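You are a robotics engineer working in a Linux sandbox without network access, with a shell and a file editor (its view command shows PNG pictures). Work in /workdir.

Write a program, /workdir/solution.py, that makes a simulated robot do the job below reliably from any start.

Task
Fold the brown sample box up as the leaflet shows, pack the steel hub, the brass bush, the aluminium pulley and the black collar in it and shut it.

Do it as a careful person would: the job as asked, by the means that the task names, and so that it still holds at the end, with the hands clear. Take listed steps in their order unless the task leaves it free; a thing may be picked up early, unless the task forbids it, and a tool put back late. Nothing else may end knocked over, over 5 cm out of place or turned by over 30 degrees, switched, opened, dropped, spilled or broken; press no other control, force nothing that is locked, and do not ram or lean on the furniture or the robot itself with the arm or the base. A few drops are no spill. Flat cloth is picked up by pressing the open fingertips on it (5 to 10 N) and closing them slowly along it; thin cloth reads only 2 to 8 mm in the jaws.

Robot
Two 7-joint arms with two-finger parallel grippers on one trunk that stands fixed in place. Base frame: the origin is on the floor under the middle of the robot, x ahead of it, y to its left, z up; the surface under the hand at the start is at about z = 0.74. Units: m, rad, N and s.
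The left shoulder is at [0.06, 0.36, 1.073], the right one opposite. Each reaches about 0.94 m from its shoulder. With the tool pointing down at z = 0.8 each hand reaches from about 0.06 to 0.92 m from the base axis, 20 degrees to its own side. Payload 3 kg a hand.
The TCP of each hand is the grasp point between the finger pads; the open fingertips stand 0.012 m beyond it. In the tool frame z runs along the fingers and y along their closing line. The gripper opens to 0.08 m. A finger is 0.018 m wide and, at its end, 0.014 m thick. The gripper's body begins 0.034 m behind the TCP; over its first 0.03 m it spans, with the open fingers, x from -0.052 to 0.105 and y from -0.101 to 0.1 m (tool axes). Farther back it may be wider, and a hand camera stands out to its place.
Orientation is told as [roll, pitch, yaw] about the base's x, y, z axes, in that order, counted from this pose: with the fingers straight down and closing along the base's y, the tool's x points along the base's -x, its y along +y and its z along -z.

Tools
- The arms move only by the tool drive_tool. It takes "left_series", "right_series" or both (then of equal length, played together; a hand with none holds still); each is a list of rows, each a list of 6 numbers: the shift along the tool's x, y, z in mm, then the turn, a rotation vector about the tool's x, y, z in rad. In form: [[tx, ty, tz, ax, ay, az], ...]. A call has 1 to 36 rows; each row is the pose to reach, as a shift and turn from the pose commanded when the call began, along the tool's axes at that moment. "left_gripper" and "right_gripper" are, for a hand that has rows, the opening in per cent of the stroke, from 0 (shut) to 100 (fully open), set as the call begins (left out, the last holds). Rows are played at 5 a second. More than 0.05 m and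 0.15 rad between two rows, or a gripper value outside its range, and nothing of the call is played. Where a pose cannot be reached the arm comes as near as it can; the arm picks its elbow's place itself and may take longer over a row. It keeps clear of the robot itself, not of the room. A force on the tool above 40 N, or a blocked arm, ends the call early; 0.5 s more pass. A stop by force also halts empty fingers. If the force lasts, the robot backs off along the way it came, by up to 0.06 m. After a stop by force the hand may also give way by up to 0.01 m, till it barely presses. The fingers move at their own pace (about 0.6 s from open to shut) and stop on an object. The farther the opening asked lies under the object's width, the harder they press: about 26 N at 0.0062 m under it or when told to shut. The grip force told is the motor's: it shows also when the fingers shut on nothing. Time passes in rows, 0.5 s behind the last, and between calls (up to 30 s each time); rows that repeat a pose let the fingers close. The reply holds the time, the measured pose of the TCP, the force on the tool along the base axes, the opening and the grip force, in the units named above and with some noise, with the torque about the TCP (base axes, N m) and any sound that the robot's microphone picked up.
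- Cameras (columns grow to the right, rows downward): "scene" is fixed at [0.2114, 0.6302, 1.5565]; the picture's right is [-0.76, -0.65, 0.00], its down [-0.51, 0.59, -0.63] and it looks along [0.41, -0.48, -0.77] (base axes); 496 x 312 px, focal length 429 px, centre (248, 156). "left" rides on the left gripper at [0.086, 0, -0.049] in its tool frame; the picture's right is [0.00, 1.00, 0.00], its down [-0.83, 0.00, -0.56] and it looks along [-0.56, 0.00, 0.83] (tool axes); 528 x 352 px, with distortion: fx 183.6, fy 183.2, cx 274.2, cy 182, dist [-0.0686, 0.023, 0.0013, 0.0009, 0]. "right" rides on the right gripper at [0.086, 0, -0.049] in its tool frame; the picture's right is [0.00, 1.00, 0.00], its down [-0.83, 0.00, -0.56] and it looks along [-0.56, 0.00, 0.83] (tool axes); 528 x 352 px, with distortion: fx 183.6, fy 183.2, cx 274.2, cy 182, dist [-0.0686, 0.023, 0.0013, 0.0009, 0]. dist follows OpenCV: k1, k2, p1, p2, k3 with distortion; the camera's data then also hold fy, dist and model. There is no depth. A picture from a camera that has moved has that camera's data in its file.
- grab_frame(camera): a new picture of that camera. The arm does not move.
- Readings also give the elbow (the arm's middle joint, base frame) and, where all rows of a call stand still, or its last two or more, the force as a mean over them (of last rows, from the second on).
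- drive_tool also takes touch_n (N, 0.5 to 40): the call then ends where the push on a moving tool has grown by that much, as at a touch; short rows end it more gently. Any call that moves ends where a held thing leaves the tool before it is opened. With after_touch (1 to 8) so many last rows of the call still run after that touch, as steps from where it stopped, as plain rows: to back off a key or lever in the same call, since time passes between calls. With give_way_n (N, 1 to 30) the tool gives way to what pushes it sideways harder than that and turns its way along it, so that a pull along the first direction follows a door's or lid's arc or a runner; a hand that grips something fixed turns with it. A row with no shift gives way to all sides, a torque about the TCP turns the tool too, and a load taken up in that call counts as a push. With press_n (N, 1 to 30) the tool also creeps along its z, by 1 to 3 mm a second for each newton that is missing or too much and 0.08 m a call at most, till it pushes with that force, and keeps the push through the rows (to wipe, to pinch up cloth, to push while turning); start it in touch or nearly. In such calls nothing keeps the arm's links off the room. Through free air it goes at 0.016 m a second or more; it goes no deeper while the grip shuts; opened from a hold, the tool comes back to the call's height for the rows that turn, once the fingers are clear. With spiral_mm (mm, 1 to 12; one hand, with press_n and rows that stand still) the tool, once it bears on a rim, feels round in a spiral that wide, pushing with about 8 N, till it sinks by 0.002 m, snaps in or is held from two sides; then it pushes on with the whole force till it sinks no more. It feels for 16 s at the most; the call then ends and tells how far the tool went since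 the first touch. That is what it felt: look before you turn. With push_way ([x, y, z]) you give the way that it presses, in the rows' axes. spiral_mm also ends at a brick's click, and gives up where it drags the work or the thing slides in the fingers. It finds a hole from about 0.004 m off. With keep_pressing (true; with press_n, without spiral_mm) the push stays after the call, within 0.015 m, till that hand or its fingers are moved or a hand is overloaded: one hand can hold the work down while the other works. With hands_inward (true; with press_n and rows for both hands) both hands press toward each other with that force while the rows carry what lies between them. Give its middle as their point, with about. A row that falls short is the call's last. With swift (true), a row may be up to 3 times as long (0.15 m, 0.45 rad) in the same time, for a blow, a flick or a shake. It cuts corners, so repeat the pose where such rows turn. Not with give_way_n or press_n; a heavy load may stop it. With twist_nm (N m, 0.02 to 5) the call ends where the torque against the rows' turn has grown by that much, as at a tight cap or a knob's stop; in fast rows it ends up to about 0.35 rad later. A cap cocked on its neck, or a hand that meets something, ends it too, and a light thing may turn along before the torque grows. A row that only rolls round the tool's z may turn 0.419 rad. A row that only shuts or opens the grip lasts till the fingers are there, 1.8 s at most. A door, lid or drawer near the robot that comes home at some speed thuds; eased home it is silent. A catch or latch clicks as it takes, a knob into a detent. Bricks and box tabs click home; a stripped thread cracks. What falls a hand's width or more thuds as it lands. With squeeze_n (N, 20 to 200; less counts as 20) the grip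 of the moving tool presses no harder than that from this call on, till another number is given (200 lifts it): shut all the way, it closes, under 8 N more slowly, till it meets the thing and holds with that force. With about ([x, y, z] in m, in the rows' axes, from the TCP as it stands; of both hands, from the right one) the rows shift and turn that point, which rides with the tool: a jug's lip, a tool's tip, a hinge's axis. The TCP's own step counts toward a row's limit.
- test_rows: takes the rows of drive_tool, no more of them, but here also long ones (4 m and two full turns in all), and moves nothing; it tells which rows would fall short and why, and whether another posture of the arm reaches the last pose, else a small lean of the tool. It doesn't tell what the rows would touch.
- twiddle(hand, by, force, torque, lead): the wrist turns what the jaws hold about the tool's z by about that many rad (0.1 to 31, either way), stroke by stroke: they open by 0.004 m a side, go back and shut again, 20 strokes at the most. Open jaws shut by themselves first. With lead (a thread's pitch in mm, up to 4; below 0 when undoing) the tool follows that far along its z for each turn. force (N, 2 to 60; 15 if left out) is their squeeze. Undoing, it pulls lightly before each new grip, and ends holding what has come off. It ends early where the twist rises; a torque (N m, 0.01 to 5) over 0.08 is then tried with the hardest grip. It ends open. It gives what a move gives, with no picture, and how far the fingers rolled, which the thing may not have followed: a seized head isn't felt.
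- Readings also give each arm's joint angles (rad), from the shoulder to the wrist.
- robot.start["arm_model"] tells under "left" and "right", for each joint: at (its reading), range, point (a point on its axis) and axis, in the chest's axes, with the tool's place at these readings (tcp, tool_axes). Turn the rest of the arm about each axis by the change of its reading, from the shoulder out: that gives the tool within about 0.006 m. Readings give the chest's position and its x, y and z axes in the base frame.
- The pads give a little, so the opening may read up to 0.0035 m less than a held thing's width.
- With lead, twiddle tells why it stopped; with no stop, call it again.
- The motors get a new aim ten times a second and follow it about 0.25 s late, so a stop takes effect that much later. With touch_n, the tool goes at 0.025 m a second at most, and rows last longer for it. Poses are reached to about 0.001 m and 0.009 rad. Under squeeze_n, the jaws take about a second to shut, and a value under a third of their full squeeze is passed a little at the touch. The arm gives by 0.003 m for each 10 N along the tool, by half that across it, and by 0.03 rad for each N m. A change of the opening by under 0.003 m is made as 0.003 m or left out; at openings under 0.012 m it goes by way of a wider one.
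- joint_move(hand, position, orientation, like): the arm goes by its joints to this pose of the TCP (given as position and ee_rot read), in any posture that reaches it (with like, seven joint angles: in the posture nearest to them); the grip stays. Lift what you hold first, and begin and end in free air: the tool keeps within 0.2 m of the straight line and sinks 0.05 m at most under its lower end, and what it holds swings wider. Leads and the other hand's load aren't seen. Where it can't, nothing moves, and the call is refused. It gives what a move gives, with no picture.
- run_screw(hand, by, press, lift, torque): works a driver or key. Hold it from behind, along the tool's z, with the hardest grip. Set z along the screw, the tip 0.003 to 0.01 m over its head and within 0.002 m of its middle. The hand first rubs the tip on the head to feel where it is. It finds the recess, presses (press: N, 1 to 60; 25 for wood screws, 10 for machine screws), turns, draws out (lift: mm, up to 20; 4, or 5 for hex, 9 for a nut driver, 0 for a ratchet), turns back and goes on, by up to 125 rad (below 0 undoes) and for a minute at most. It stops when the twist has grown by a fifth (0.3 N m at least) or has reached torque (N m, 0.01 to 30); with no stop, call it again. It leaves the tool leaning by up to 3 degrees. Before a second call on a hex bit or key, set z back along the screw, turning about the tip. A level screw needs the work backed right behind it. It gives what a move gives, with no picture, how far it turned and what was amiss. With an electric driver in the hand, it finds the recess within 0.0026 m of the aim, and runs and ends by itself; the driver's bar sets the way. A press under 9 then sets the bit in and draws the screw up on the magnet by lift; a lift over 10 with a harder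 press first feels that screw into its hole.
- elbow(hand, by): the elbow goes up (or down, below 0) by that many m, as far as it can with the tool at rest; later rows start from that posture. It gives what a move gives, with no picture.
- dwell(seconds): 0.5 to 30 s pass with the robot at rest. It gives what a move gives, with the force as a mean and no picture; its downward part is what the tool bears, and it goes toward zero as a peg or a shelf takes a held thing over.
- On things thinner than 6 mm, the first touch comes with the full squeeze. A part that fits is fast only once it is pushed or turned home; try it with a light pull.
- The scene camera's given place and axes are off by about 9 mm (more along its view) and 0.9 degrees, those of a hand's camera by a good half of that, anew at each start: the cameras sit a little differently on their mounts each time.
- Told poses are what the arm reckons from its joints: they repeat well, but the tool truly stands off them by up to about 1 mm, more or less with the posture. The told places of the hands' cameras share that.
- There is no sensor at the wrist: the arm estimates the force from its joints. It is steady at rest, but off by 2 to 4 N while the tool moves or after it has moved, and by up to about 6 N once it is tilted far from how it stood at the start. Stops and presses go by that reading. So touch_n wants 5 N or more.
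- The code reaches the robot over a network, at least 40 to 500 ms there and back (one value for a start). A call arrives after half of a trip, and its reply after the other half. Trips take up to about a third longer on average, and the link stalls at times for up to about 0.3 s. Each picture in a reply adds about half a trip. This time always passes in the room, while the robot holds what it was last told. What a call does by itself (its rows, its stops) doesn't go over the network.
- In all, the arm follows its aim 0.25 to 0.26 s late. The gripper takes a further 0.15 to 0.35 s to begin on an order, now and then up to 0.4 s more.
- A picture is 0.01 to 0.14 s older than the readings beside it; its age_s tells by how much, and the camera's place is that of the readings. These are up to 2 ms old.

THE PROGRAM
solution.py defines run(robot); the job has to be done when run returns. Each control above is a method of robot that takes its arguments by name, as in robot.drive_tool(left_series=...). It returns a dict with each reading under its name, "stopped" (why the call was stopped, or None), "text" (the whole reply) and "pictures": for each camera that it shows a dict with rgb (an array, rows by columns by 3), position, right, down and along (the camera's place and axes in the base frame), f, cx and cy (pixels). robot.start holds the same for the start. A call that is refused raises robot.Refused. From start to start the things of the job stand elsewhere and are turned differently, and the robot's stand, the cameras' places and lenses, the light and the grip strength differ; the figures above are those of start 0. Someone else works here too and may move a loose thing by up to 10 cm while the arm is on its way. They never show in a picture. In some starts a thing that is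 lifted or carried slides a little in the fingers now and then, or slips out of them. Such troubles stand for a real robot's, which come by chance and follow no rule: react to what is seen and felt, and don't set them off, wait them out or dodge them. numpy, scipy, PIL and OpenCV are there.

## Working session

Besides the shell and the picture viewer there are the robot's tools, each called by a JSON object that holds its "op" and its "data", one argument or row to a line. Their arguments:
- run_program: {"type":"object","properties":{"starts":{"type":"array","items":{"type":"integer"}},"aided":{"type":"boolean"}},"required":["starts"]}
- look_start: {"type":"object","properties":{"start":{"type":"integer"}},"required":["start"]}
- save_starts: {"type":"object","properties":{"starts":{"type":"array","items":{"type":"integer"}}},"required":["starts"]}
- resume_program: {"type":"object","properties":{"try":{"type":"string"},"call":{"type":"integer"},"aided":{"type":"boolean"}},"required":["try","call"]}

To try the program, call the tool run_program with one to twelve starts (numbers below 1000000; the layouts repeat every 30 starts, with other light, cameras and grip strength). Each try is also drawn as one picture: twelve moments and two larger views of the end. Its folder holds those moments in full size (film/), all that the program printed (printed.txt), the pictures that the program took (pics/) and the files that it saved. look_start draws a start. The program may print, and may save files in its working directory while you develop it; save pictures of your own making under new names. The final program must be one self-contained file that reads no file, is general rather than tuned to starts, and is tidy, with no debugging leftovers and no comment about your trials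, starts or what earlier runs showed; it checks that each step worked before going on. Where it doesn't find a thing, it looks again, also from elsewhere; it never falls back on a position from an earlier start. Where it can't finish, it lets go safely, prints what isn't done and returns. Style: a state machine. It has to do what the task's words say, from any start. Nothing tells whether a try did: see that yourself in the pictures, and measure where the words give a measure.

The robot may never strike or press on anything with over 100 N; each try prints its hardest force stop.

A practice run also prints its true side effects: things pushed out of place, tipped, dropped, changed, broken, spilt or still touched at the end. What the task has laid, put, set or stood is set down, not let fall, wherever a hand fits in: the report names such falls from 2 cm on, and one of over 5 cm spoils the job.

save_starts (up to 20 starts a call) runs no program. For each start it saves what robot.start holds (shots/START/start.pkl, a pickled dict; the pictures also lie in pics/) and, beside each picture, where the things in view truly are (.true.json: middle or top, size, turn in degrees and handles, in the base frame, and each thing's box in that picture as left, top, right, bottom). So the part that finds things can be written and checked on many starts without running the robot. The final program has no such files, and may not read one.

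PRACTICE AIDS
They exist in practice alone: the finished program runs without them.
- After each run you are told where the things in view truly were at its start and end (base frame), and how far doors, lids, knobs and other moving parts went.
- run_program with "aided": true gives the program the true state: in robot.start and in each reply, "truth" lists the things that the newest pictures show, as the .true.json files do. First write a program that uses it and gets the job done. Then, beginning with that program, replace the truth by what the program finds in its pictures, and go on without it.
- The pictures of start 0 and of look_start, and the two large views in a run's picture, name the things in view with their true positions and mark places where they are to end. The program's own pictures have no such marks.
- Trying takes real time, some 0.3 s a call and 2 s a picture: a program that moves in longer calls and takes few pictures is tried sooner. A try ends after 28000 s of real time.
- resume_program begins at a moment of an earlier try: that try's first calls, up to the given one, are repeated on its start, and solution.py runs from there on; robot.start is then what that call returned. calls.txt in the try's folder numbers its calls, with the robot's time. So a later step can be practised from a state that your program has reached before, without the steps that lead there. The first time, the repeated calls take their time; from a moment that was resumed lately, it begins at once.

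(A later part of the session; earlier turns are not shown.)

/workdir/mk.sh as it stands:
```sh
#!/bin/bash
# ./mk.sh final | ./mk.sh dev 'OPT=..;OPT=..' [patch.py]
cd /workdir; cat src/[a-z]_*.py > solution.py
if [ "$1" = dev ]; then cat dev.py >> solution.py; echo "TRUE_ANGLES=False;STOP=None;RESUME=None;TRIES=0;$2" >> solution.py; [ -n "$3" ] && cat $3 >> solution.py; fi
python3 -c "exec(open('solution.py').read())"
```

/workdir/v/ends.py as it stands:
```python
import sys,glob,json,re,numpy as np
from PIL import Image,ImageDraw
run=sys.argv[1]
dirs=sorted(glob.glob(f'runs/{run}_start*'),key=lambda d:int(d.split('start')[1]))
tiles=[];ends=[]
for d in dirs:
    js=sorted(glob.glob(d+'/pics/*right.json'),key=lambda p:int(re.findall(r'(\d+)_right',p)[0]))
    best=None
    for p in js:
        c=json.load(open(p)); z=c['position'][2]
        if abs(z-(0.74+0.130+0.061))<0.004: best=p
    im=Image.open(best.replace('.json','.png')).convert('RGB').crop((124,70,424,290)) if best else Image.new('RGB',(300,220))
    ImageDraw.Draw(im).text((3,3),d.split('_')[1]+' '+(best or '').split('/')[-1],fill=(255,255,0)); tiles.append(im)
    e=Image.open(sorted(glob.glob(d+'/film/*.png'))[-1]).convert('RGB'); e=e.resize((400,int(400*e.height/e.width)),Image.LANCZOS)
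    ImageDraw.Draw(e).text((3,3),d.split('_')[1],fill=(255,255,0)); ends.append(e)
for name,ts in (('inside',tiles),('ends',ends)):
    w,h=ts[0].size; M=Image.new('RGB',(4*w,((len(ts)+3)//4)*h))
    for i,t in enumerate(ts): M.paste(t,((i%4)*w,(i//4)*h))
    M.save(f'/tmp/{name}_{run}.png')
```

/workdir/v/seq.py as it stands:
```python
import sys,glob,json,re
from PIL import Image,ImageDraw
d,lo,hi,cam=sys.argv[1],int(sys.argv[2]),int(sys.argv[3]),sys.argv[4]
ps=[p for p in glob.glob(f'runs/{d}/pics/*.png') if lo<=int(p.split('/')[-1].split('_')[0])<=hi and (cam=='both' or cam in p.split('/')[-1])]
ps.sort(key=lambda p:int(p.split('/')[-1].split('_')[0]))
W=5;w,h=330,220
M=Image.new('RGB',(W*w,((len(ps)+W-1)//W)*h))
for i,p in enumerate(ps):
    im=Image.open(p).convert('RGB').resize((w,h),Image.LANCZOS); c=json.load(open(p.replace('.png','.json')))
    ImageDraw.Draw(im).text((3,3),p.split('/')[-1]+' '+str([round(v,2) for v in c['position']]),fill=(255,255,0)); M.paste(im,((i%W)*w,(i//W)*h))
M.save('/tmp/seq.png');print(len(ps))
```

```bash
cd /workdir && cp solution.py /tmp/solution_109.py
./mk.sh dev 'TRIES=5' && cat dev.py | head -90
```

```text
# ================================================================ dev
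import pickle, os, sys, time, traceback
np.set_printoptions(precision=1, suppress=True, linewidth=220)
TN={'left side':'left side','right side':'right side','left front ear':'left front ear','right front ear':'right front ear','left back ear':'left back ear','right back ear':'right back ear','front wall':'front','wall top':'top','inner wall':'inner','back wall':'back','lid':'lid','left lid wing':'left wing','right lid wing':'right wing','lid flap':'flap'}
SN=dict(zip(TN.values(),'Ls Rs Lf Rf Lb Rb F Top In B Lid Lw Rw Fl'.split()))
PIV={'left side':(-86.5,0),'right side':(86.5,0),'back':(0,76.6),'front':(0,-76.6)}
class Spy:
    def __init__(s,robot):
        s.r=robot; s.start=robot.start; s.Refused=robot.Refused; s.n=0; s.true=new_box(0,0,0); s.parts={}; s.pics=[]; s.clock=0; s.trace=[]; s.eat(robot.start)
    def eat(s,r):
        s.clock=r.get('clock',s.clock)
        th={t['name'].replace('brown sample box','').strip():t for t in r.get('truth',[])}
        for k,t in th.items():
            if k in TN: s.true[TN[k]]=t['now']
            if k in PARTS:
                p=np.array(t['centre'])*1000-TABLE_TOP
                if k in s.parts and np.linalg.norm(p-s.parts[k])>4: s.log(f"   {k} -> {p}")
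                s.parts[k]=p
        if '' in th and 'lid' in th and 'back wall' not in th and 'pivot' in th['lid']:
            d=np.array(th['lid']['pivot'])*1000-np.array(th['']['centre'])*1000; s.true['back']=bearing((d[:2]@unit(th['']['yaw']+90)-78.3,d[2]))
        if '' in th:
            A=[(0,0)]; B=[th['']['centre'][:2]]
            for k,t in th.items():
                if k in TN and TN[k] in PIV and 'pivot' in t: A.append(PIV[TN[k]]); B.append(t['pivot'][:2])
            if abs(s.true['back'])<1 and abs(s.true['lid'])<1:
                for k,p in (('lid',(0,124.7)),('lid flap',(0,267.7))):
                    if k in th and 'pivot' in th[k]: A.append(p); B.append(th[k]['pivot'][:2])
            A=np.array(A,float); B=np.array(B)*1000; a=(A-A.mean(0))@[1,1j]; c=(B-B.mean(0))@[1,1j]
            y=np.degrees(np.angle((a.conj()*c).sum()+3000*np.exp(1j*np.radians(th['']['yaw'])))); o=B.mean(0)-carry(flat(0,0,y),A.mean(0))
            s.true.update(x=o[0],y=o[1],yaw=y)
        return r
    def call(s,name,kw):
        r=s.eat(getattr(s.r,name)(**kw)); s.n+=1
        if name=='grab_frame': s.pics.append((kw['camera'],r['pictures'][kw['camera']]))
        else:
            fr=[f for f in traceback.extract_stack() if f.name not in('call','drive_tool','dwell','play','drive','move','<module>')][-2:]
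            o=f"{s.n} t{s.clock:.0f} {'/'.join(f.name+':'+str(f.lineno) for f in fr)}"
            inv=np.linalg.inv(box_frame(s.true))
            for h in HANDS:
                P=inv@frame(Rotation.from_euler('xyz',r[h+'_ee_rot']).as_matrix()@DOWN,1000*np.array(r[h+'_position'])-TABLE_TOP)
                if h+'_series' in kw: o+=f" {h[0].upper()}({','.join(f'{v:.1f}' for v in carry(P,TIP))})F({','.join(f'{v:.0f}' for v in inv[:3,:3]@r[h+'_contact_force'])})w{1000*r[h+'_width']:.{int(0.002<r[h+'_width']<.017)}f}"+(f"g{r[h+'_finger_force']:.0f}" if 0.002<r[h+'_width']<.017 else '')
                if h+'_series' in kw or kw.get('hand')==h:
                    w=carry(frame(Rotation.from_euler('xyz',r[h+'_ee_rot']).as_matrix()@DOWN,1000*np.array(r[h+'_position'])),(0,0,-210))[:2]-SHOULDER[h]; sw=(1000*np.array(r[h+'_elbow'][:2])-SHOULDER[h])@unit(bearing(w)+90)
                    if abs(sw)>60 and (fr[-1].name=='fly' or name=='elbow') or name=='elbow': o+=f" e{h[0]}{sw:.0f}j{r[h+'_joint angles'][0]:.1f},{r[h+'_joint angles'][2]:.1f}"
            ex=[l for l in r['text'].splitlines() if ('heard' in l or ':' not in l[:45]) and 'joints allow' not in l]
            if any('short by' in l for l in ex) or name=='joint_move': ex=[l[-90:] for l in ex]+[str(np.round(r[h+'_joint angles'],1)) for h in HANDS]
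            s.log(o+' | '+s.angles(True)+' '+' '.join(ex)[:200]+(' STOP '+r['stopped'][:110] if r['stopped'] else ''))
        return r
    last={}
    def angles(s,changed=False):
        ks=[k for k in SN if (abs(s.true[k]-s.last.get(k,0))>0.8 if changed else abs(s.true[k])>1.5)]
        if changed: s.last.update({k:s.true[k] for k in ks})
        return ' '.join(f"{SN[k]}{s.true[k]:.0f}" for k in ks)
    def log(s,t):
        with open('trace.txt','a') as f: f.write(t+'\n')
    def drive_tool(s,**kw): return s.call('drive_tool',kw)
    def dwell(s,**kw): return s.call('dwell',kw)
    def grab_frame(s,**kw): return s.call('grab_frame',kw)
    def __getattr__(s,name): return lambda **kw: s.call(name,kw)
def say(t):
    SPY.log(f'# [{SPY.n}] '+t)
    if t[:2] in('en',) or t[:2]=='==' and RESUME: print(f'[{SPY.n}] {t}')
_locate=locate; REC=[]
def locate(views,box,creases=()):
    t=time.time(); out,fit=_locate(views,box,creases); T=SPY.true
    REC.append(dict(kind='locate',n=SPY.n,pics=[v.raw for v in views],cams={h:(c.balance,c.mount) for h,c in JOB.cameras.items()},prior=dict(box),creases=creases,true=dict(T),parts=dict(SPY.parts)))
    if AIDED:
        e=np.linalg.inv(box_frame(T))@box_frame(out)
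        say(f"look err({e[0,3]:.1f},{e[1,3]:.1f},{bearing(e[:,0]):.1f}) fit{fit:.2f} "+' '.join(f"{SN[k]}{T[k]:.0f}{out[k]-T[k]:+.0f}" for k in creases))
        if TRUE_ANGLES:
            out={**out,**{k:T[k] for k in CREASES}}
            if apart(e,TABLE)[0]>2.5 or fit<.5: out,fit=refine(views,{**out,**{k:T[k] for k in POSE}},POSE); fit=max(fit,.6)
    else: say(f"look ({out['x']:.0f},{out['y']:.0f},{out['yaw']:.1f}) fit{fit:.2f} "+' '.join(f"{SN[k]}{out[k]:.0f}" for k in creases))
    return out,fit
_fit_part=fit_part
def fit_part(view,centres,floor=0.0,*a):
    out=_fit_part(view,centres,floor,*a)
    if not floor or len(a[0])==4: REC.append(dict(kind='part',n=SPY.n,pics=[view.raw],cams={h:(c.balance,c.mount) for h,c in JOB.cameras.items()},place=centres.mean(0),floor=floor,true=dict(SPY.true),parts=dict(SPY.parts)))
    say(f"part{' in box' if floor else ''} {out and out[0]} {out and (out[1]-SPY.parts.get(out[0],np.zeros(3))[:2])}"); return out
_spot=spot_parts
def spot_parts(views,box,bench):
    out=_spot(views,box,bench)
    say('spots '+' '.join(f"{min(np.linalg.norm(p-q[:2]) for q in SPY.parts.values()):.0f}" if SPY.parts else str(p) for p in out)); return out
class DevJob(Job):
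    def view(self,hand):
        v=Job.view(self,hand); v.raw=SPY.pics.pop(); return v
    def calibrate(self):
        n=len(REC); vs=[]; old=self.view
```

{"op": "run_program", "data": {
  "starts": [33,39,44,47,50,51,55,56,57,58,59],
  "aided": true
}}

```text
start 33: the program ran to its end; ended at 1708 s after 645 calls; force stops 2, the hardest at 99 N; side effects: none; picture: runs/110_start33/film.png
truly, at the start (base frame, m): brown sample box middle [0.502, 0.18, 0.741], turned 19.0 degrees; steel hub middle [0.44, -0.061, 0.75], turned -78.0 degrees; brown sample box inside top [0.502, 0.182, 0.743], turned 19.0 degrees; brass bush middle [0.635, -0.007, 0.75], turned 103.0 degrees; aluminium pulley middle [0.655, -0.217, 0.75], turned 153.0 degrees; black collar middle [0.4, -0.27, 0.748], turned 99.0 degrees; brown sample box back wall middle [0.469, 0.275, 0.741], turned to -0.0 degrees (shut 90.0, open 0.0); brown sample box right side middle [0.607, 0.217, 0.741], turned to 0.0 degrees (shut 90.0, open 0.0); brown sample box right back ear middle [0.574, 0.311, 0.741], turned to 0.0 degrees (shut 90.0, open 0.0); brown sample box left side middle [0.398, 0.144, 0.741], turned to 0.0 degrees (shut 90.0, open 0.0); brown sample box left back ear middle [0.365, 0.239, 0.741], turned to 0.0 degrees (shut 90.0, open 0.0); brown sample box front wall middle [0.536, 0.085, 0.741], turned to -0.0 degrees (shut 90.0, open 0.0); brown sample box lid middle [0.438, 0.366, 0.741], turned to 0.0 degrees (shut 90.0, open 0.0); brown sample box wall top middle [0.545, 0.059, 0.741], turned to -0.0 degrees (shut 90.0, open 0.0); brown sample box right front ear middle [0.64, 0.12, 0.741], turned to -0.0 degrees (shut 90.0, open 0.0); brown sample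 box right lid wing middle [0.532, 0.401, 0.741], turned to 0.0 degrees (shut 90.0, open 0.0)
truly, at the end (base frame, m): brown sample box right lid wing middle [0.511, -0.159, 0.771], turned to 94.9 degrees (shut 90.0, open 0.0); brown sample box left lid wing middle [0.366, -0.086, 0.77], turned to 91.3 degrees (shut 90.0, open 0.0); brown sample box right side middle [0.515, -0.166, 0.766], turned to 89.3 degrees (shut 90.0, open 0.0); brown sample box left side middle [0.36, -0.088, 0.766], turned to 89.3 degrees (shut 90.0, open 0.0); brown sample box lid middle [0.44, -0.121, 0.789], turned to 93.1 degrees (shut 90.0, open 0.0); brown sample box back wall middle [0.472, -0.058, 0.766], turned to 87.4 degrees (shut 90.0, open 0.0); brown sample box wall top middle [0.404, -0.193, 0.79], turned to 84.5 degrees (shut 90.0, open 0.0); brown sample box inner wall middle [0.406, -0.189, 0.767], turned to 94.6 degrees (shut 90.0, open 0.0); brown sample box front wall middle [0.403, -0.196, 0.766], turned to 89.4 degrees (shut 90.0, open 0.0); leaflet middle [0.858, 0.172, 0.873], turned -76.0 degrees
truly, parts that move: brown sample box back wall turns from 90 (shut) to 0 (open) degrees: -0 at the start, -0.9 to 90.5 on the way, 87.4 at the end; brown sample box right side turns from 90 (shut) to 0 (open) degrees: 0 at the start, 0 to 143.4 on the way, 89.3 at the end; brown sample box right back ear turns from 90 (shut) to 0 (open) degrees: 0 at the start, -16.3 to 141.1 on the way, 89.4 at the end; brown sample box left side turns from 90 (shut) to 0 (open) degrees: 0 at the start, 0 to 143.7 on the way, 89.3 at the end; brown sample box left back ear turns from 90 (shut) to 0 (open) degrees: 0 at the start, -16.9 to 141.1 on the way, 89.4 at the end; brown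 sample box front wall turns from 90 (shut) to 0 (open) degrees: -0 at the start, -0 to 91.6 on the way, 89.4 at the end; brown sample box lid turns from 90 (shut) to 0 (open) degrees: 0 at the start, -0.3 to 93.1 on the way, 93.1 at the end; brown sample box wall top turns from 90 (shut) to 0 (open) degrees: -0 at the start, -0.2 to 84.7 on the way, 84.5 at the end
Setback while shutting the lid: stopped in row 10 (right hand): the force on the tool passed its limit at 99 N (the readings are f
The box is folded, packed and shut.
[645] end Ls89 Rs89 Lf90 Rf90 Lb89 Rb89 F89 Top84 In95 B87 Lid93 Lw91 Rw95 Fl86 clicks2 [ 36.3 -27.5  13. ] [-38.8  29.7  13. ] [-

start 39: the program ran to its end; ended at 2347 s after 977 calls; force stops 0; side effects: none; picture: runs/110_start39/film.png
truly, at the start (base frame, m): brown sample box middle [0.452, 0.194, 0.741], turned -25.0 degrees; steel hub middle [0.704, -0.157, 0.75], turned 147.0 degrees; brown sample box inside top [0.453, 0.195, 0.743], turned -25.0 degrees; brass bush middle [0.403, -0.143, 0.75], turned 119.0 degrees; aluminium pulley middle [0.577, -0.17, 0.75], turned 48.0 degrees; black collar middle [0.485, 0.004, 0.748], turned -44.0 degrees; brown sample box right back ear middle [0.595, 0.238, 0.741], turned to 0.0 degrees (shut 90.0, open 0.0); brown sample box right side middle [0.553, 0.147, 0.741], turned to 0.0 degrees (shut 90.0, open 0.0); brown sample box back wall middle [0.495, 0.285, 0.741], turned to -0.0 degrees (shut 90.0, open 0.0); leaflet middle [0.783, 0.212, 0.873], turned -102.0 degrees; brown sample box right lid wing middle [0.627, 0.332, 0.741], turned to 0.0 degrees (shut 90.0, open 0.0); brown sample box lid middle [0.535, 0.372, 0.741], turned to 0.0 degrees (shut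 90.0, open 0.0); brown sample box right front ear middle [0.509, 0.054, 0.741], turned to -0.0 degrees (shut 90.0, open 0.0); brown sample box front wall middle [0.41, 0.102, 0.741], turned to -0.0 degrees (shut 90.0, open 0.0); brown sample box left back ear middle [0.394, 0.331, 0.741], turned to 0.0 degrees (shut 90.0, open 0.0); brown sample box left side middle [0.352, 0.24, 0.741], turned to 0.0 degrees (shut 90.0, open 0.0)
truly, at the end (base frame, m): brown sample box right lid wing middle [0.51, -0.119, 0.771], turned to 94.9 degrees (shut 90.0, open 0.0); brown sample box left lid wing middle [0.359, -0.061, 0.771], turned to 91.2 degrees (shut 90.0, open 0.0); brown sample box right side middle [0.515, -0.125, 0.766], turned to 89.2 degrees (shut 90.0, open 0.0); brown sample box left side middle [0.353, -0.063, 0.766], turned to 89.2 degrees (shut 90.0, open 0.0); brown sample box lid middle [0.436, -0.087, 0.789], turned to 92.8 degrees (shut 90.0, open 0.0); brown sample box back wall middle [0.462, -0.021, 0.766], turned to 87.4 degrees (shut 90.0, open 0.0); brown sample box wall top middle [0.407, -0.163, 0.79], turned to 78.4 degrees (shut 90.0, open 0.0); brown sample box inner wall middle [0.409, -0.159, 0.767], turned to 100.6 degrees (shut 90.0, open 0.0); brown sample box front wall middle [0.406, -0.166, 0.766], turned to 89.5 degrees (shut 90.0, open 0.0); leaflet middle [0.797, 0.217, 0.873], turned -99.0 degrees
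truly, parts that move: brown sample box right back ear turns from 90 (shut) to 0 (open) degrees: 0 at the start, -54.6 to 140.6 on the way, 89.5 at the end; brown sample box right side turns from 90 (shut) to 0 (open) degrees: 0 at the start, 0 to 144.8 on the way, 89.2 at the end; brown sample box back wall turns from 90 (shut) to 0 (open) degrees: -0 at the start, -1 to 90.5 on the way, 87.4 at the end; brown sample box right lid wing turns from 90 (shut) to 0 (open) degrees: 0 at the start, 0 to 159.7 on the way, 94.9 at the end; brown sample box lid turns from 90 (shut) to 0 (open) degrees: 0 at the start, -0.3 to 92.8 on the way, 92.8 at the end; brown sample box right front ear turns from 90 (shut) to 0 (open) degrees: -0 at the start, -19.3 to 140.8 on the way, 89.6 at the end; brown sample box front wall turns from 90 (shut) to 0 (open) degrees: -0 at the start, -0.1 to 91.4 on the way, 89.5 at the end; brown sample box left back ear turns from 90 (shut) to 0 (open) degrees: 0 at the start, -13.9 to 142 on the way, 89.6 at the end
Setback while laying the blank ready: stopped in row 2 (right hand): the held thing left the tool; the commanded pose is now the m
The box is folded, packed and shut.
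[977] end Ls89 Rs89 Lf90 Rf90 Lb90 Rb90 F90 Top78 In101 B87 Lid93 Lw91 Rw95 Fl87 clicks2 [ 35.1 -26.3  13. ] [-40.6  31.4  13. ] [

start 44: the program ran to its end; ended at 1927 s after 707 calls; force stops 0; side effects: none; picture: runs/110_start44/film.png
truly, at the start (base frame, m): brown sample box middle [0.656, 0.298, 0.741], turned -12.0 degrees; steel hub middle [0.756, 0.101, 0.75], turned 94.0 degrees; brown sample box inside top [0.656, 0.3, 0.743], turned -12.0 degrees; brass bush middle [0.725, -0.028, 0.75], turned 80.0 degrees; aluminium pulley middle [0.576, -0.236, 0.75], turned -61.0 degrees; black collar middle [0.526, -0.103, 0.748], turned 76.0 degrees; brown sample box left side middle [0.548, 0.322, 0.741], turned to 0.0 degrees (shut 90.0, open 0.0); brown sample box left front ear middle [0.526, 0.222, 0.741], turned to -0.0 degrees (shut 90.0, open 0.0); brown sample box left back ear middle [0.569, 0.42, 0.741], turned to 0.0 degrees (shut 90.0, open 0.0); brown sample box front wall middle [0.635, 0.2, 0.741], turned to -0.0 degrees (shut 90.0, open 0.0); brown sample box wall top middle [0.629, 0.173, 0.741], turned to -0.0 degrees (shut 90.0, open 0.0); brown sample box inner wall middle [0.623, 0.147, 0.741], turned to 0.0 degrees (shut 90.0, open 0.0); brown sample box back wall middle [0.677, 0.397, 0.741], turned to -0.0 degrees (shut 90.0, open 0.0); brown sample box left lid wing middle [0.6, 0.514, 0.741], turned to 0.0 degrees (shut 90.0, open 0.0); brown sample box right front ear middle [0.742, 0.175, 0.741], turned to -0.0 degrees (shut 90.0, open 0.0); brown sample box lid middle [0.698, 0.49, 0.741], turned to 0.0 degrees (shut 90.0, open 0.0)
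truly, at the end (base frame, m): brown sample box middle [0.534, -0.142, 0.741], turned -28.0 degrees; brown sample box right lid wing middle [0.607, -0.176, 0.771], turned to 94.6 degrees (shut 90.0, open 0.0); brown sample box left lid wing middle [0.464, -0.101, 0.771], turned to 92.4 degrees (shut 90.0, open 0.0); brown sample box right side middle [0.611, -0.182, 0.766], turned to 89.2 degrees (shut 90.0, open 0.0); brown sample box left side middle [0.457, -0.102, 0.766], turned to 89.2 degrees (shut 90.0, open 0.0); brown sample box lid middle [0.537, -0.136, 0.79], turned to 92.2 degrees (shut 90.0, open 0.0); brown sample box back wall middle [0.57, -0.073, 0.766], turned to 87.6 degrees (shut 90.0, open 0.0); brown sample box wall top middle [0.5, -0.207, 0.79], turned to 80.1 degrees (shut 90.0, open 0.0); brown sample box inner wall middle [0.502, -0.204, 0.767], turned to 98.9 degrees (shut 90.0, open 0.0); brown sample box front wall middle [0.498, -0.21, 0.766], turned to 89.5 degrees (shut 90.0, open 0.0)
truly, parts that move: brown sample box left side turns from 90 (shut) to 0 (open) degrees: 0 at the start, 0 to 142.9 on the way, 89.2 at the end; brown sample box left front ear turns from 90 (shut) to 0 (open) degrees: -0 at the start, -14 to 143.2 on the way, 89.6 at the end; brown sample box left back ear turns from 90 (shut) to 0 (open) degrees: 0 at the start, -14.3 to 143.2 on the way, 89.4 at the end; brown sample box front wall turns from 90 (shut) to 0 (open) degrees: -0 at the start, -0 to 92.1 on the way, 89.5 at the end; brown sample box wall top turns from 90 (shut) to 0 (open) degrees: -0 at the start, -0.2 to 80.2 on the way, 80.1 at the end; brown sample box inner wall turns from 90 (shut) to 0 (open) degrees: 0 at the start, 0 to 112.9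 on the way, 98.9 at the end; brown sample box back wall turns from 90 (shut) to 0 (open) degrees: -0 at the start, -0.9 to 90.5 on the way, 87.6 at the end; brown sample box left lid wing turns from 90 (shut) to 0 (open) degrees: 0 at the start, 0 to 154.9 on the way, 92.4 at the end
The box is folded, packed and shut.
[707] end Ls89 Rs89 Lf90 Rf90 Lb89 Rb89 F90 Top80 In99 B88 Lid92 Lw92 Rw95 Fl88 clicks2 [ 35.1 -29.   13. ] [-39.8  27.7  13. ] [-

start 47: the program ran to its end; ended at 1861 s after 703 calls; force stops 0; side effects: none; picture: runs/110_start47/film.png
truly, at the start (base frame, m): brown sample box middle [0.581, 0.267, 0.741], turned 25.0 degrees; steel hub middle [0.712, -0.096, 0.75], turned -30.0 degrees; brown sample box inside top [0.581, 0.269, 0.743], turned 25.0 degrees; brass bush middle [0.541, -0.01, 0.75], turned 53.0 degrees; aluminium pulley middle [0.485, -0.176, 0.75], turned -30.0 degrees; black collar middle [0.651, -0.003, 0.748], turned -157.0 degrees; brown sample box left side middle [0.481, 0.22, 0.741], turned to 0.0 degrees (shut 90.0, open 0.0); brown sample box front wall middle [0.624, 0.176, 0.741], turned to -0.0 degrees (shut 90.0, open 0.0); brown sample box left front ear middle [0.524, 0.128, 0.741], turned to -0.0 degrees (shut 90.0, open 0.0); brown sample box back wall middle [0.539, 0.358, 0.741], turned to -0.0 degrees (shut 90.0, open 0.0); brown sample box wall top middle [0.635, 0.151, 0.741], turned to -0.0 degrees (shut 90.0, open 0.0); brown sample box left back ear middle [0.439, 0.311, 0.741], turned to 0.0 degrees (shut 90.0, open 0.0); brown sample box inner wall middle [0.647, 0.126, 0.741], turned to 0.0 degrees (shut 90.0, open 0.0); brown sample box right side middle [0.682,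 0.314, 0.741], turned to 0.0 degrees (shut 90.0, open 0.0); brown sample box right front ear middle [0.725, 0.221, 0.741], turned to -0.0 degrees (shut 90.0, open 0.0); brown sample box right back ear middle [0.639, 0.404, 0.741], turned to 0.0 degrees (shut 90.0, open 0.0)
truly, at the end (base frame, m): brown sample box right lid wing middle [0.64, -0.178, 0.77], turned to 93.8 degrees (shut 90.0, open 0.0); brown sample box left lid wing middle [0.497, -0.101, 0.77], turned to 91.7 degrees (shut 90.0, open 0.0); brown sample box right side middle [0.643, -0.184, 0.766], turned to 89.3 degrees (shut 90.0, open 0.0); brown sample box left side middle [0.49, -0.102, 0.766], turned to 89.3 degrees (shut 90.0, open 0.0); brown sample box lid middle [0.57, -0.137, 0.789], turned to 93.3 degrees (shut 90.0, open 0.0); brown sample box back wall middle [0.603, -0.075, 0.766], turned to 87.4 degrees (shut 90.0, open 0.0); brown sample box wall top middle [0.532, -0.208, 0.79], turned to 77.6 degrees (shut 90.0, open 0.0); brown sample box inner wall middle [0.533, -0.205, 0.767], turned to 101.3 degrees (shut 90.0, open 0.0); brown sample box front wall middle [0.53, -0.211, 0.766], turned to 89.5 degrees (shut 90.0, open 0.0)
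truly, parts that move: brown sample box left side turns from 90 (shut) to 0 (open) degrees: 0 at the start, 0 to 142.6 on the way, 89.3 at the end; brown sample box front wall turns from 90 (shut) to 0 (open) degrees: -0 at the start, -0 to 91.7 on the way, 89.5 at the end; brown sample box left front ear turns from 90 (shut) to 0 (open) degrees: -0 at the start, -13.5 to 142.7 on the way, 89.6 at the end; brown sample box back wall turns from 90 (shut) to 0 (open) degrees: -0 at the start, -0.6 to 90.6 on the way, 87.4 at the end; brown sample box wall top turns from 90 (shut) to 0 (open) degrees: -0 at the start, -0.2 to 79.4 on the way, 77.6 at the end; brown sample box left back ear turns from 90 (shut) to 0 (open) degrees: 0 at the start, -13.7 to 143.3 on the way, 89.5 at the end; brown sample box inner wall turns from 90 (shut) to 0 (open) degrees: 0 at the start, 0 to 115.3 on the way, 101.3 at the end; brown sample box right side turns from 90 (shut) to 0 (open) degrees: 0 at the start, 0 to 143 on the way, 89.3 at the end
The box is folded, packed and shut.
[703] end Ls89 Rs89 Lf90 Rf90 Lb90 Rb89 F90 Top78 In101 B87 Lid93 Lw92 Rw94 Fl86 clicks2 [ 35.3 -28.6  13. ] [-38.9  29.2  13. ] [

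start 50: the program ran to its end; ended at 1632 s after 679 calls; force stops 0; side effects: none; picture: runs/110_start50/film.png
truly, at the start (base frame, m): brown sample box middle [0.547, 0.227, 0.741], turned -19.0 degrees; steel hub middle [0.686, 0.001, 0.75], turned 99.0 degrees; brown sample box inside top [0.547, 0.229, 0.743], turned -19.0 degrees; brass bush middle [0.636, -0.15, 0.75], turned -58.0 degrees; aluminium pulley middle [0.622, -0.072, 0.75], turned -162.0 degrees; black collar middle [0.723, -0.123, 0.748], turned 74.0 degrees; brown sample box left back ear middle [0.475, 0.358, 0.741], turned to 0.0 degrees (shut 90.0, open 0.0); brown sample box back wall middle [0.58, 0.322, 0.741], turned to -0.0 degrees (shut 90.0, open 0.0); brown sample box left side middle [0.442, 0.264, 0.741], turned to 0.0 degrees (shut 90.0, open 0.0); brown sample box left lid wing middle [0.517, 0.448, 0.741], turned to 0.0 degrees (shut 90.0, open 0.0); brown sample box lid middle [0.611, 0.413, 0.741], turned to 0.0 degrees (shut 90.0, open 0.0); brown sample box right back ear middle [0.684, 0.286, 0.741], turned to 0.0 degrees (shut 90.0, open 0.0); brown sample box right side middle [0.651, 0.191, 0.741], turned to 0.0 degrees (shut 90.0, open 0.0); brown sample box front wall middle [0.513, 0.132, 0.741], turned to -0.0 degrees (shut 90.0, open 0.0); brown sample box left front ear middle [0.409, 0.167, 0.741], turned to -0.0 degrees (shut 90.0, open 0.0); brown sample box right lid wing middle [0.707, 0.383, 0.741], turned to 0.0 degrees (shut 90.0, open 0.0)
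truly, at the end (base frame, m): brown sample box right lid wing middle [0.604, -0.128, 0.771], turned to 94.0 degrees (shut 90.0, open 0.0); brown sample box left lid wing middle [0.455, -0.065, 0.771], turned to 92.6 degrees (shut 90.0, open 0.0); brown sample box right side middle [0.609, -0.132, 0.766], turned to 89.2 degrees (shut 90.0, open 0.0); brown sample box left side middle [0.449, -0.064, 0.766], turned to 89.2 degrees (shut 90.0, open 0.0); brown sample box lid middle [0.531, -0.094, 0.789], turned to 90.4 degrees (shut 90.0, open 0.0); brown sample box back wall middle [0.559, -0.028, 0.766], turned to 89.8 degrees (shut 90.0, open 0.0); brown sample box wall top middle [0.501, -0.166, 0.79], turned to 78.3 degrees (shut 90.0, open 0.0); brown sample box inner wall middle [0.502, -0.163, 0.767], turned to 100.7 degrees (shut 90.0, open 0.0); brown sample box front wall middle [0.499, -0.169, 0.766], turned to 89.5 degrees (shut 90.0, open 0.0)
truly, parts that move: brown sample box left back ear turns from 90 (shut) to 0 (open) degrees: 0 at the start, -14.6 to 142 on the way, 89.6 at the end; brown sample box back wall turns from 90 (shut) to 0 (open) degrees: -0 at the start, -0.9 to 90.5 on the way, 89.8 at the end; brown sample box left side turns from 90 (shut) to 0 (open) degrees: 0 at the start, 0 to 143 on the way, 89.2 at the end; brown sample box left lid wing turns from 90 (shut) to 0 (open) degrees: 0 at the start, 0 to 155.4 on the way, 92.6 at the end; brown sample box lid turns from 90 (shut) to 0 (open) degrees: 0 at the start, -1.3 to 90.4 on the way, 90.4 at the end; brown sample box right back ear turns from 90 (shut) to 0 (open) degrees: 0 at the start, -14.6 to 143.2 on the way, 89.6 at the end; brown sample box right side turns from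 90 (shut) to 0 (open) degrees: 0 at the start, 0 to 143 on the way, 89.2 at the end; brown sample box front wall turns from 90 (shut) to 0 (open) degrees: -0 at the start, -0.5 to 91.2 on the way, 89.5 at the end
Setback while laying the blank ready: stopped in row 13 (right hand): the held thing left the tool; the commanded pose is now the 
Setback while packing the parts: stopped in row 5 (right hand): the held thing left the tool; the commanded pose is now the measur
The box is folded, packed and shut.
[679] end Ls89 Rs89 Lf90 Rf90 Lb90 Rb90 F90 Top78 In101 B90 Lid90 Lw93 Rw94 Fl90 clicks2 [ 35.  -27.1  13. ] [-34.8  30.2  13. ] [

start 51: the program ran to its end; ended at 1923 s after 752 calls; force stops 0; side effects: none; picture: runs/110_start51/film.png
truly, at the start (base frame, m): brown sample box middle [0.443, 0.296, 0.741], turned -15.0 degrees; steel hub middle [0.357, 0.052, 0.75], turned -46.0 degrees; brown sample box inside top [0.444, 0.298, 0.743], turned -15.0 degrees; brass bush middle [0.611, -0.062, 0.75], turned -125.0 degrees; aluminium pulley middle [0.57, 0.036, 0.75], turned 108.0 degrees; black collar middle [0.392, -0.105, 0.748], turned 160.0 degrees; brown sample box left side middle [0.336, 0.325, 0.741], turned to 0.0 degrees (shut 90.0, open 0.0); brown sample box back wall middle [0.469, 0.394, 0.741], turned to -0.0 degrees (shut 90.0, open 0.0); brown sample box front wall middle [0.417, 0.199, 0.741], turned to -0.0 degrees (shut 90.0, open 0.0); brown sample box right side middle [0.55, 0.268, 0.741], turned to 0.0 degrees (shut 90.0, open 0.0); brown sample box wall top middle [0.41, 0.173, 0.741], turned to -0.0 degrees (shut 90.0, open 0.0); brown sample box left back ear middle [0.362, 0.422, 0.741], turned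 to 0.0 degrees (shut 90.0, open 0.0); brown sample box left front ear middle [0.31, 0.226, 0.741], turned to -0.0 degrees (shut 90.0, open 0.0); brown sample box inner wall middle [0.403, 0.147, 0.741], turned to 0.0 degrees (shut 90.0, open 0.0); brown sample box right back ear middle [0.576, 0.365, 0.741], turned to 0.0 degrees (shut 90.0, open 0.0); brown sample box right front ear middle [0.524, 0.169, 0.741], turned to -0.0 degrees (shut 90.0, open 0.0)
truly, at the end (base frame, m): brown sample box right lid wing middle [0.485, -0.17, 0.771], turned to 93.8 degrees (shut 90.0, open 0.0); brown sample box left lid wing middle [0.337, -0.102, 0.771], turned to 91.6 degrees (shut 90.0, open 0.0); brown sample box right side middle [0.488, -0.176, 0.766], turned to 89.2 degrees (shut 90.0, open 0.0); brown sample box left side middle [0.331, -0.103, 0.766], turned to 89.2 degrees (shut 90.0, open 0.0); brown sample box lid middle [0.413, -0.133, 0.789], turned to 92.8 degrees (shut 90.0, open 0.0); brown sample box back wall middle [0.442, -0.069, 0.766], turned to 87.4 degrees (shut 90.0, open 0.0); brown sample box wall top middle [0.379, -0.207, 0.79], turned to 80.0 degrees (shut 90.0, open 0.0); brown sample box inner wall middle [0.38, -0.203, 0.767], turned to 99.0 degrees (shut 90.0, open 0.0); brown sample box front wall middle [0.377, -0.21, 0.766], turned to 89.5 degrees (shut 90.0, open 0.0)
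truly, parts that move: brown sample box left side turns from 90 (shut) to 0 (open) degrees: 0 at the start, 0 to 144.7 on the way, 89.2 at the end; brown sample box back wall turns from 90 (shut) to 0 (open) degrees: -0 at the start, -0.9 to 90.6 on the way, 87.4 at the end; brown sample box front wall turns from 90 (shut) to 0 (open) degrees: -0 at the start, -0 to 91.1 on the way, 89.5 at the end; brown sample box right side turns from 90 (shut) to 0 (open) degrees: 0 at the start, 0 to 145.4 on the way, 89.2 at the end; brown sample box wall top turns from 90 (shut) to 0 (open) degrees: -0 at the start, -0.2 to 80.3 on the way, 80 at the end; brown sample box left back ear turns from 90 (shut) to 0 (open) degrees: 0 at the start, -19.5 to 139.5 on the way, 89.4 at the end; brown sample box left front ear turns from 90 (shut) to 0 (open) degrees: -0 at the start, -19.1 to 143.5 on the way, 89.6 at the end; brown sample box inner wall turns from 90 (shut) to 0 (open) degrees: 0 at the start, 0 to 108.8 on the way, 99 at the end
Setback while laying the blank ready: stopped in row 6 (right hand): the held thing left the tool; the commanded pose is now the m
Setback while laying the blank ready: stopped in row 4 (right hand): the held thing left the tool; the commanded pose is now the m
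Setback while folding the wings: the left hand could not get to its place
The box is folded, packed and shut.
[752] end Ls89 Rs89 Lf90 Rf90 Lb89 Rb89 F90 Top80 In99 B87 Lid93 Lw92 Rw94 Fl87 clicks2 [ 36.5 -28.5  13. ] [-37.7  29.9  13. ] [-

start 55: the program ran to its end; ended at 1788 s after 705 calls; force stops 0; side effects: none; picture: runs/110_start55/film.png
truly, at the start (base frame, m): brown sample box middle [0.536, 0.231, 0.741], turned -6.0 degrees; steel hub middle [0.437, -0.172, 0.75], turned -141.0 degrees; brown sample box inside top [0.536, 0.232, 0.743], turned -6.0 degrees; brass bush middle [0.661, -0.199, 0.75], turned -24.0 degrees; aluminium pulley middle [0.418, -0.007, 0.75], turned 178.0 degrees; black collar middle [0.612, -0.1, 0.748], turned -92.0 degrees; brown sample box right back ear middle [0.657, 0.318, 0.741], turned to 0.0 degrees (shut 90.0, open 0.0); brown sample box back wall middle [0.547, 0.331, 0.741], turned to -0.0 degrees (shut 90.0, open 0.0); brown sample box right side middle [0.646, 0.219, 0.741], turned to 0.0 degrees (shut 90.0, open 0.0); brown sample box right lid wing middle [0.658, 0.418, 0.741], turned to 0.0 degrees (shut 90.0, open 0.0); brown sample box lid middle [0.558, 0.426, 0.741], turned to 0.0 degrees (shut 90.0, open 0.0); leaflet middle [0.859, 0.255, 0.873], turned -103.0 degrees; brown sample box left back ear middle [0.437, 0.342, 0.741], turned to 0.0 degrees (shut 90.0, open 0.0); brown sample box left lid wing middle [0.458, 0.44, 0.741], turned to 0.0 degrees (shut 90.0, open 0.0); brown sample box left side middle [0.426, 0.243, 0.741], turned to 0.0 degrees (shut 90.0, open 0.0); brown sample box right front ear middle [0.635, 0.117, 0.741], turned to -0.0 degrees (shut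 90.0, open 0.0)
truly, at the end (base frame, m): brown sample box right lid wing middle [0.555, -0.132, 0.771], turned to 95.2 degrees (shut 90.0, open 0.0); brown sample box left lid wing middle [0.406, -0.07, 0.771], turned to 90.3 degrees (shut 90.0, open 0.0); brown sample box right side middle [0.56, -0.139, 0.766], turned to 89.2 degrees (shut 90.0, open 0.0); brown sample box left side middle [0.399, -0.072, 0.766], turned to 89.2 degrees (shut 90.0, open 0.0); brown sample box lid middle [0.482, -0.099, 0.789], turned to 92.9 degrees (shut 90.0, open 0.0); brown sample box back wall middle [0.509, -0.034, 0.766], turned to 87.4 degrees (shut 90.0, open 0.0); brown sample box wall top middle [0.451, -0.173, 0.79], turned to 78.8 degrees (shut 90.0, open 0.0); brown sample box inner wall middle [0.453, -0.17, 0.767], turned to 100.2 degrees (shut 90.0, open 0.0); brown sample box front wall middle [0.45, -0.176, 0.766], turned to 89.5 degrees (shut 90.0, open 0.0)
truly, parts that move: brown sample box right back ear turns from 90 (shut) to 0 (open) degrees: 0 at the start, -17.1 to 143.6 on the way, 89.4 at the end; brown sample box back wall turns from 90 (shut) to 0 (open) degrees: -0 at the start, -0.3 to 90.5 on the way, 87.4 at the end; brown sample box right side turns from 90 (shut) to 0 (open) degrees: 0 at the start, 0 to 143.7 on the way, 89.2 at the end; brown sample box right lid wing turns from 90 (shut) to 0 (open) degrees: 0 at the start, 0 to 159.6 on the way, 95.2 at the end; brown sample box lid turns from 90 (shut) to 0 (open) degrees: 0 at the start, -0.3 to 92.9 on the way, 92.9 at the end; brown sample box left back ear turns from 90 (shut) to 0 (open) degrees: 0 at the start, -17.8 to 143.1 on the way, 89.4 at the end; brown sample box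 left lid wing turns from 90 (shut) to 0 (open) degrees: 0 at the start, 0 to 151.6 on the way, 90.3 at the end; brown sample box left side turns from 90 (shut) to 0 (open) degrees: 0 at the start, 0 to 144 on the way, 89.2 at the end
The box is folded, packed and shut.
[705] end Ls89 Rs89 Lf90 Rf90 Lb89 Rb89 F90 Top79 In100 B87 Lid93 Lw90 Rw95 Fl87 clicks2 [ 36.  -27.8  13. ] [-38.6  30.9  13. ] [

start 56: the program ran to its end; ended at 1823 s after 722 calls; force stops 1, the hardest at 40 N; side effects: none; picture: runs/110_start56/film.png
truly, at the start (base frame, m): brown sample box middle [0.523, 0.187, 0.741], turned 47.0 degrees; steel hub middle [0.376, -0.086, 0.75], turned -132.0 degrees; brown sample box inside top [0.521, 0.188, 0.743], turned 47.0 degrees; brass bush middle [0.474, -0.094, 0.75], turned -160.0 degrees; aluminium pulley middle [0.651, -0.001, 0.75], turned 166.0 degrees; black collar middle [0.367, 0.005, 0.748], turned 122.0 degrees; brown sample box right side middle [0.598, 0.268, 0.741], turned to 0.0 degrees (shut 90.0, open 0.0); brown sample box right back ear middle [0.524, 0.336, 0.741], turned to 0.0 degrees (shut 90.0, open 0.0); leaflet middle [0.835, 0.281, 0.873], turned -85.0 degrees; brown sample box right front ear middle [0.673, 0.199, 0.741], turned to -0.0 degrees (shut 90.0, open 0.0); brown sample box back wall middle [0.449, 0.255, 0.741], turned to -0.0 degrees (shut 90.0, open 0.0); brown sample box right lid wing middle [0.444, 0.396, 0.741], turned to 0.0 degrees (shut 90.0, open 0.0); brown sample box front wall middle [0.597, 0.119, 0.741], turned to -0.0 degrees (shut 90.0, open 0.0); brown sample box wall top middle [0.617, 0.1, 0.741], turned to -0.0 degrees (shut 90.0, open 0.0); brown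 sample box lid middle [0.378, 0.32, 0.741], turned to 0.0 degrees (shut 90.0, open 0.0); brown sample box inner wall middle [0.637, 0.082, 0.741], turned to 0.0 degrees (shut 90.0, open 0.0)
truly, at the end (base frame, m): brown sample box right lid wing middle [0.493, -0.168, 0.771], turned to 92.9 degrees (shut 90.0, open 0.0); brown sample box left lid wing middle [0.345, -0.1, 0.771], turned to 89.6 degrees (shut 90.0, open 0.0); brown sample box right side middle [0.497, -0.174, 0.766], turned to 89.3 degrees (shut 90.0, open 0.0); brown sample box left side middle [0.339, -0.102, 0.766], turned to 89.3 degrees (shut 90.0, open 0.0); brown sample box lid middle [0.421, -0.131, 0.789], turned to 93.0 degrees (shut 90.0, open 0.0); brown sample box back wall middle [0.45, -0.067, 0.766], turned to 87.4 degrees (shut 90.0, open 0.0); brown sample box wall top middle [0.387, -0.205, 0.79], turned to 79.3 degrees (shut 90.0, open 0.0); brown sample box inner wall middle [0.389, -0.201, 0.767], turned to 99.7 degrees (shut 90.0, open 0.0); brown sample box front wall middle [0.386, -0.208, 0.766], turned to 89.5 degrees (shut 90.0, open 0.0)
truly, parts that move: brown sample box right side turns from 90 (shut) to 0 (open) degrees: 0 at the start, 0 to 143.8 on the way, 89.3 at the end; brown sample box right back ear turns from 90 (shut) to 0 (open) degrees: 0 at the start, -17.1 to 140.2 on the way, 89.4 at the end; brown sample box right front ear turns from 90 (shut) to 0 (open) degrees: -0 at the start, -16.7 to 140.4 on the way, 89.6 at the end; brown sample box back wall turns from 90 (shut) to 0 (open) degrees: -0 at the start, -1 to 90.6 on the way, 87.4 at the end; brown sample box right lid wing turns from 90 (shut) to 0 (open) degrees: 0 at the start, 0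 to 156.9 on the way, 92.9 at the end; brown sample box front wall turns from 90 (shut) to 0 (open) degrees: -0 at the start, -0 to 91.7 on the way, 89.5 at the end; brown sample box wall top turns from 90 (shut) to 0 (open) degrees: -0 at the start, -0.2 to 79.7 on the way, 79.3 at the end; brown sample box lid turns from 90 (shut) to 0 (open) degrees: 0 at the start, -0.3 to 93 on the way, 93 at the end
Setback while folding the sides up: stopped in row 2 (right hand): the force on the tool passed its limit at 40 N (the readings ar
The box is folded, packed and shut.
[722] end Ls89 Rs89 Lf90 Rf90 Lb90 Rb89 F90 Top79 In100 B87 Lid93 Lw90 Rw93 Fl87 clicks2 [ 35.2 -30.2  13. ] [-40.7  27.5  13. ] [

start 57: the program ran to its end; ended at 309 s after 181 calls; force stops 0; side effects: none; picture: runs/110_start57/film.png
truly, at the start (base frame, m): brown sample box middle [0.406, 0.177, 0.741], turned -3.0 degrees; steel hub middle [0.633, -0.035, 0.75], turned 87.0 degrees; brown sample box inside top [0.406, 0.179, 0.743], turned -3.0 degrees; brass bush middle [0.509, -0.021, 0.75], turned -91.0 degrees; aluminium pulley middle [0.534, -0.157, 0.75], turned -110.0 degrees; black collar middle [0.435, -0.1, 0.748], turned 109.0 degrees; brown sample box right side middle [0.516, 0.171, 0.741], turned to 0.0 degrees (shut 90.0, open 0.0); brown sample box right back ear middle [0.522, 0.271, 0.741], turned to 0.0 degrees (shut 90.0, open 0.0); brown sample box back wall middle [0.412, 0.278, 0.741], turned to -0.0 degrees (shut 90.0, open 0.0); brown sample box right front ear middle [0.51, 0.069, 0.741], turned to -0.0 degrees (shut 90.0, open 0.0); brown sample box right lid wing middle [0.518, 0.371, 0.741], turned to 0.0 degrees (shut 90.0, open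 0.0); brown sample box front wall middle [0.4, 0.077, 0.741], turned to -0.0 degrees (shut 90.0, open 0.0); brown sample box lid middle [0.417, 0.373, 0.741], turned to 0.0 degrees (shut 90.0, open 0.0); brown sample box wall top middle [0.398, 0.049, 0.741], turned to -0.0 degrees (shut 90.0, open 0.0); leaflet middle [0.805, 0.237, 0.873], turned -91.0 degrees; brown sample box left side middle [0.295, 0.184, 0.741], turned to 0.0 degrees (shut 90.0, open 0.0)
truly, at the end (base frame, m): brown sample box middle [0.445, -0.041, 0.742], turned -32.0 degrees; steel hub middle [0.709, -0.116, 0.75], turned 87.0 degrees; brown sample box inside top [0.445, -0.039, 0.743], turned -32.0 degrees; brass bush middle [0.756, -0.056, 0.75], turned -121.0 degrees; aluminium pulley middle [0.572, -0.22, 0.75], turned -110.0 degrees; black collar middle [0.637, -0.175, 0.748], turned 101.0 degrees; brown sample box back wall middle [0.497, 0.045, 0.742], turned to -0.0 degrees (shut 90.0, open 0.0); brown sample box left side middle [0.35, 0.017, 0.742], turned to 0.0 degrees (shut 90.0, open 0.0); brown sample box left back ear middle [0.403, 0.103, 0.742], turned to 0.0 degrees (shut 90.0, open 0.0); brown sample box right side middle [0.539, -0.099, 0.742], turned to 0.0 degrees (shut 90.0, open 0.0); brown sample box front wall middle [0.392, -0.127, 0.742], turned to 0.0 degrees (shut 90.0, open 0.0); brown sample box right back ear middle [0.591, -0.013, 0.742], turned to 0.0 degrees (shut 90.0, open 0.0); brown sample box lid middle [0.548, 0.126, 0.741], turned to 0.0 degrees (shut 90.0, open 0.0); brown sample box left front ear middle [0.297, -0.07, 0.742], turned to 0.0 degrees (shut 90.0, open 0.0); brown sample box wall top middle [0.377, -0.15, 0.742], turned to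 -0.0 degrees (shut 90.0, open 0.0); brown sample box left lid wing middle [0.464, 0.182, 0.742], turned to 0.0 degrees (shut 90.0, open 0.0)
truly, parts that move: brown sample box right side turns from 90 (shut) to 0 (open) degrees: 0 at the start, 0 to 0 on the way, 0 at the end; brown sample box right back ear turns from 90 (shut) to 0 (open) degrees: 0 at the start, 0 to 0 on the way, 0 at the end; brown sample box back wall turns from 90 (shut) to 0 (open) degrees: -0 at the start, -0 to -0 on the way, -0 at the end; brown sample box right front ear turns from 90 (shut) to 0 (open) degrees: -0 at the start, -0 to -0 on the way, 0 at the end; brown sample box right lid wing turns from 90 (shut) to 0 (open) degrees: 0 at the start, 0 to 0 on the way, 0 at the end; brown sample box front wall turns from 90 (shut) to 0 (open) degrees: -0 at the start, -0 to -0 on the way, 0 at the end; brown sample box lid turns from 90 (shut) to 0 (open) degrees: 0 at the start, 0 to 0 on the way, 0 at the end; brown sample box wall top turns from 90 (shut) to 0 (open) degrees: -0 at the start, -0 to -0 on the way, -0 at the end
Setback while laying the blank ready: stopped in row 2 (right hand): the held thing left the tool; the commanded pose is now the m
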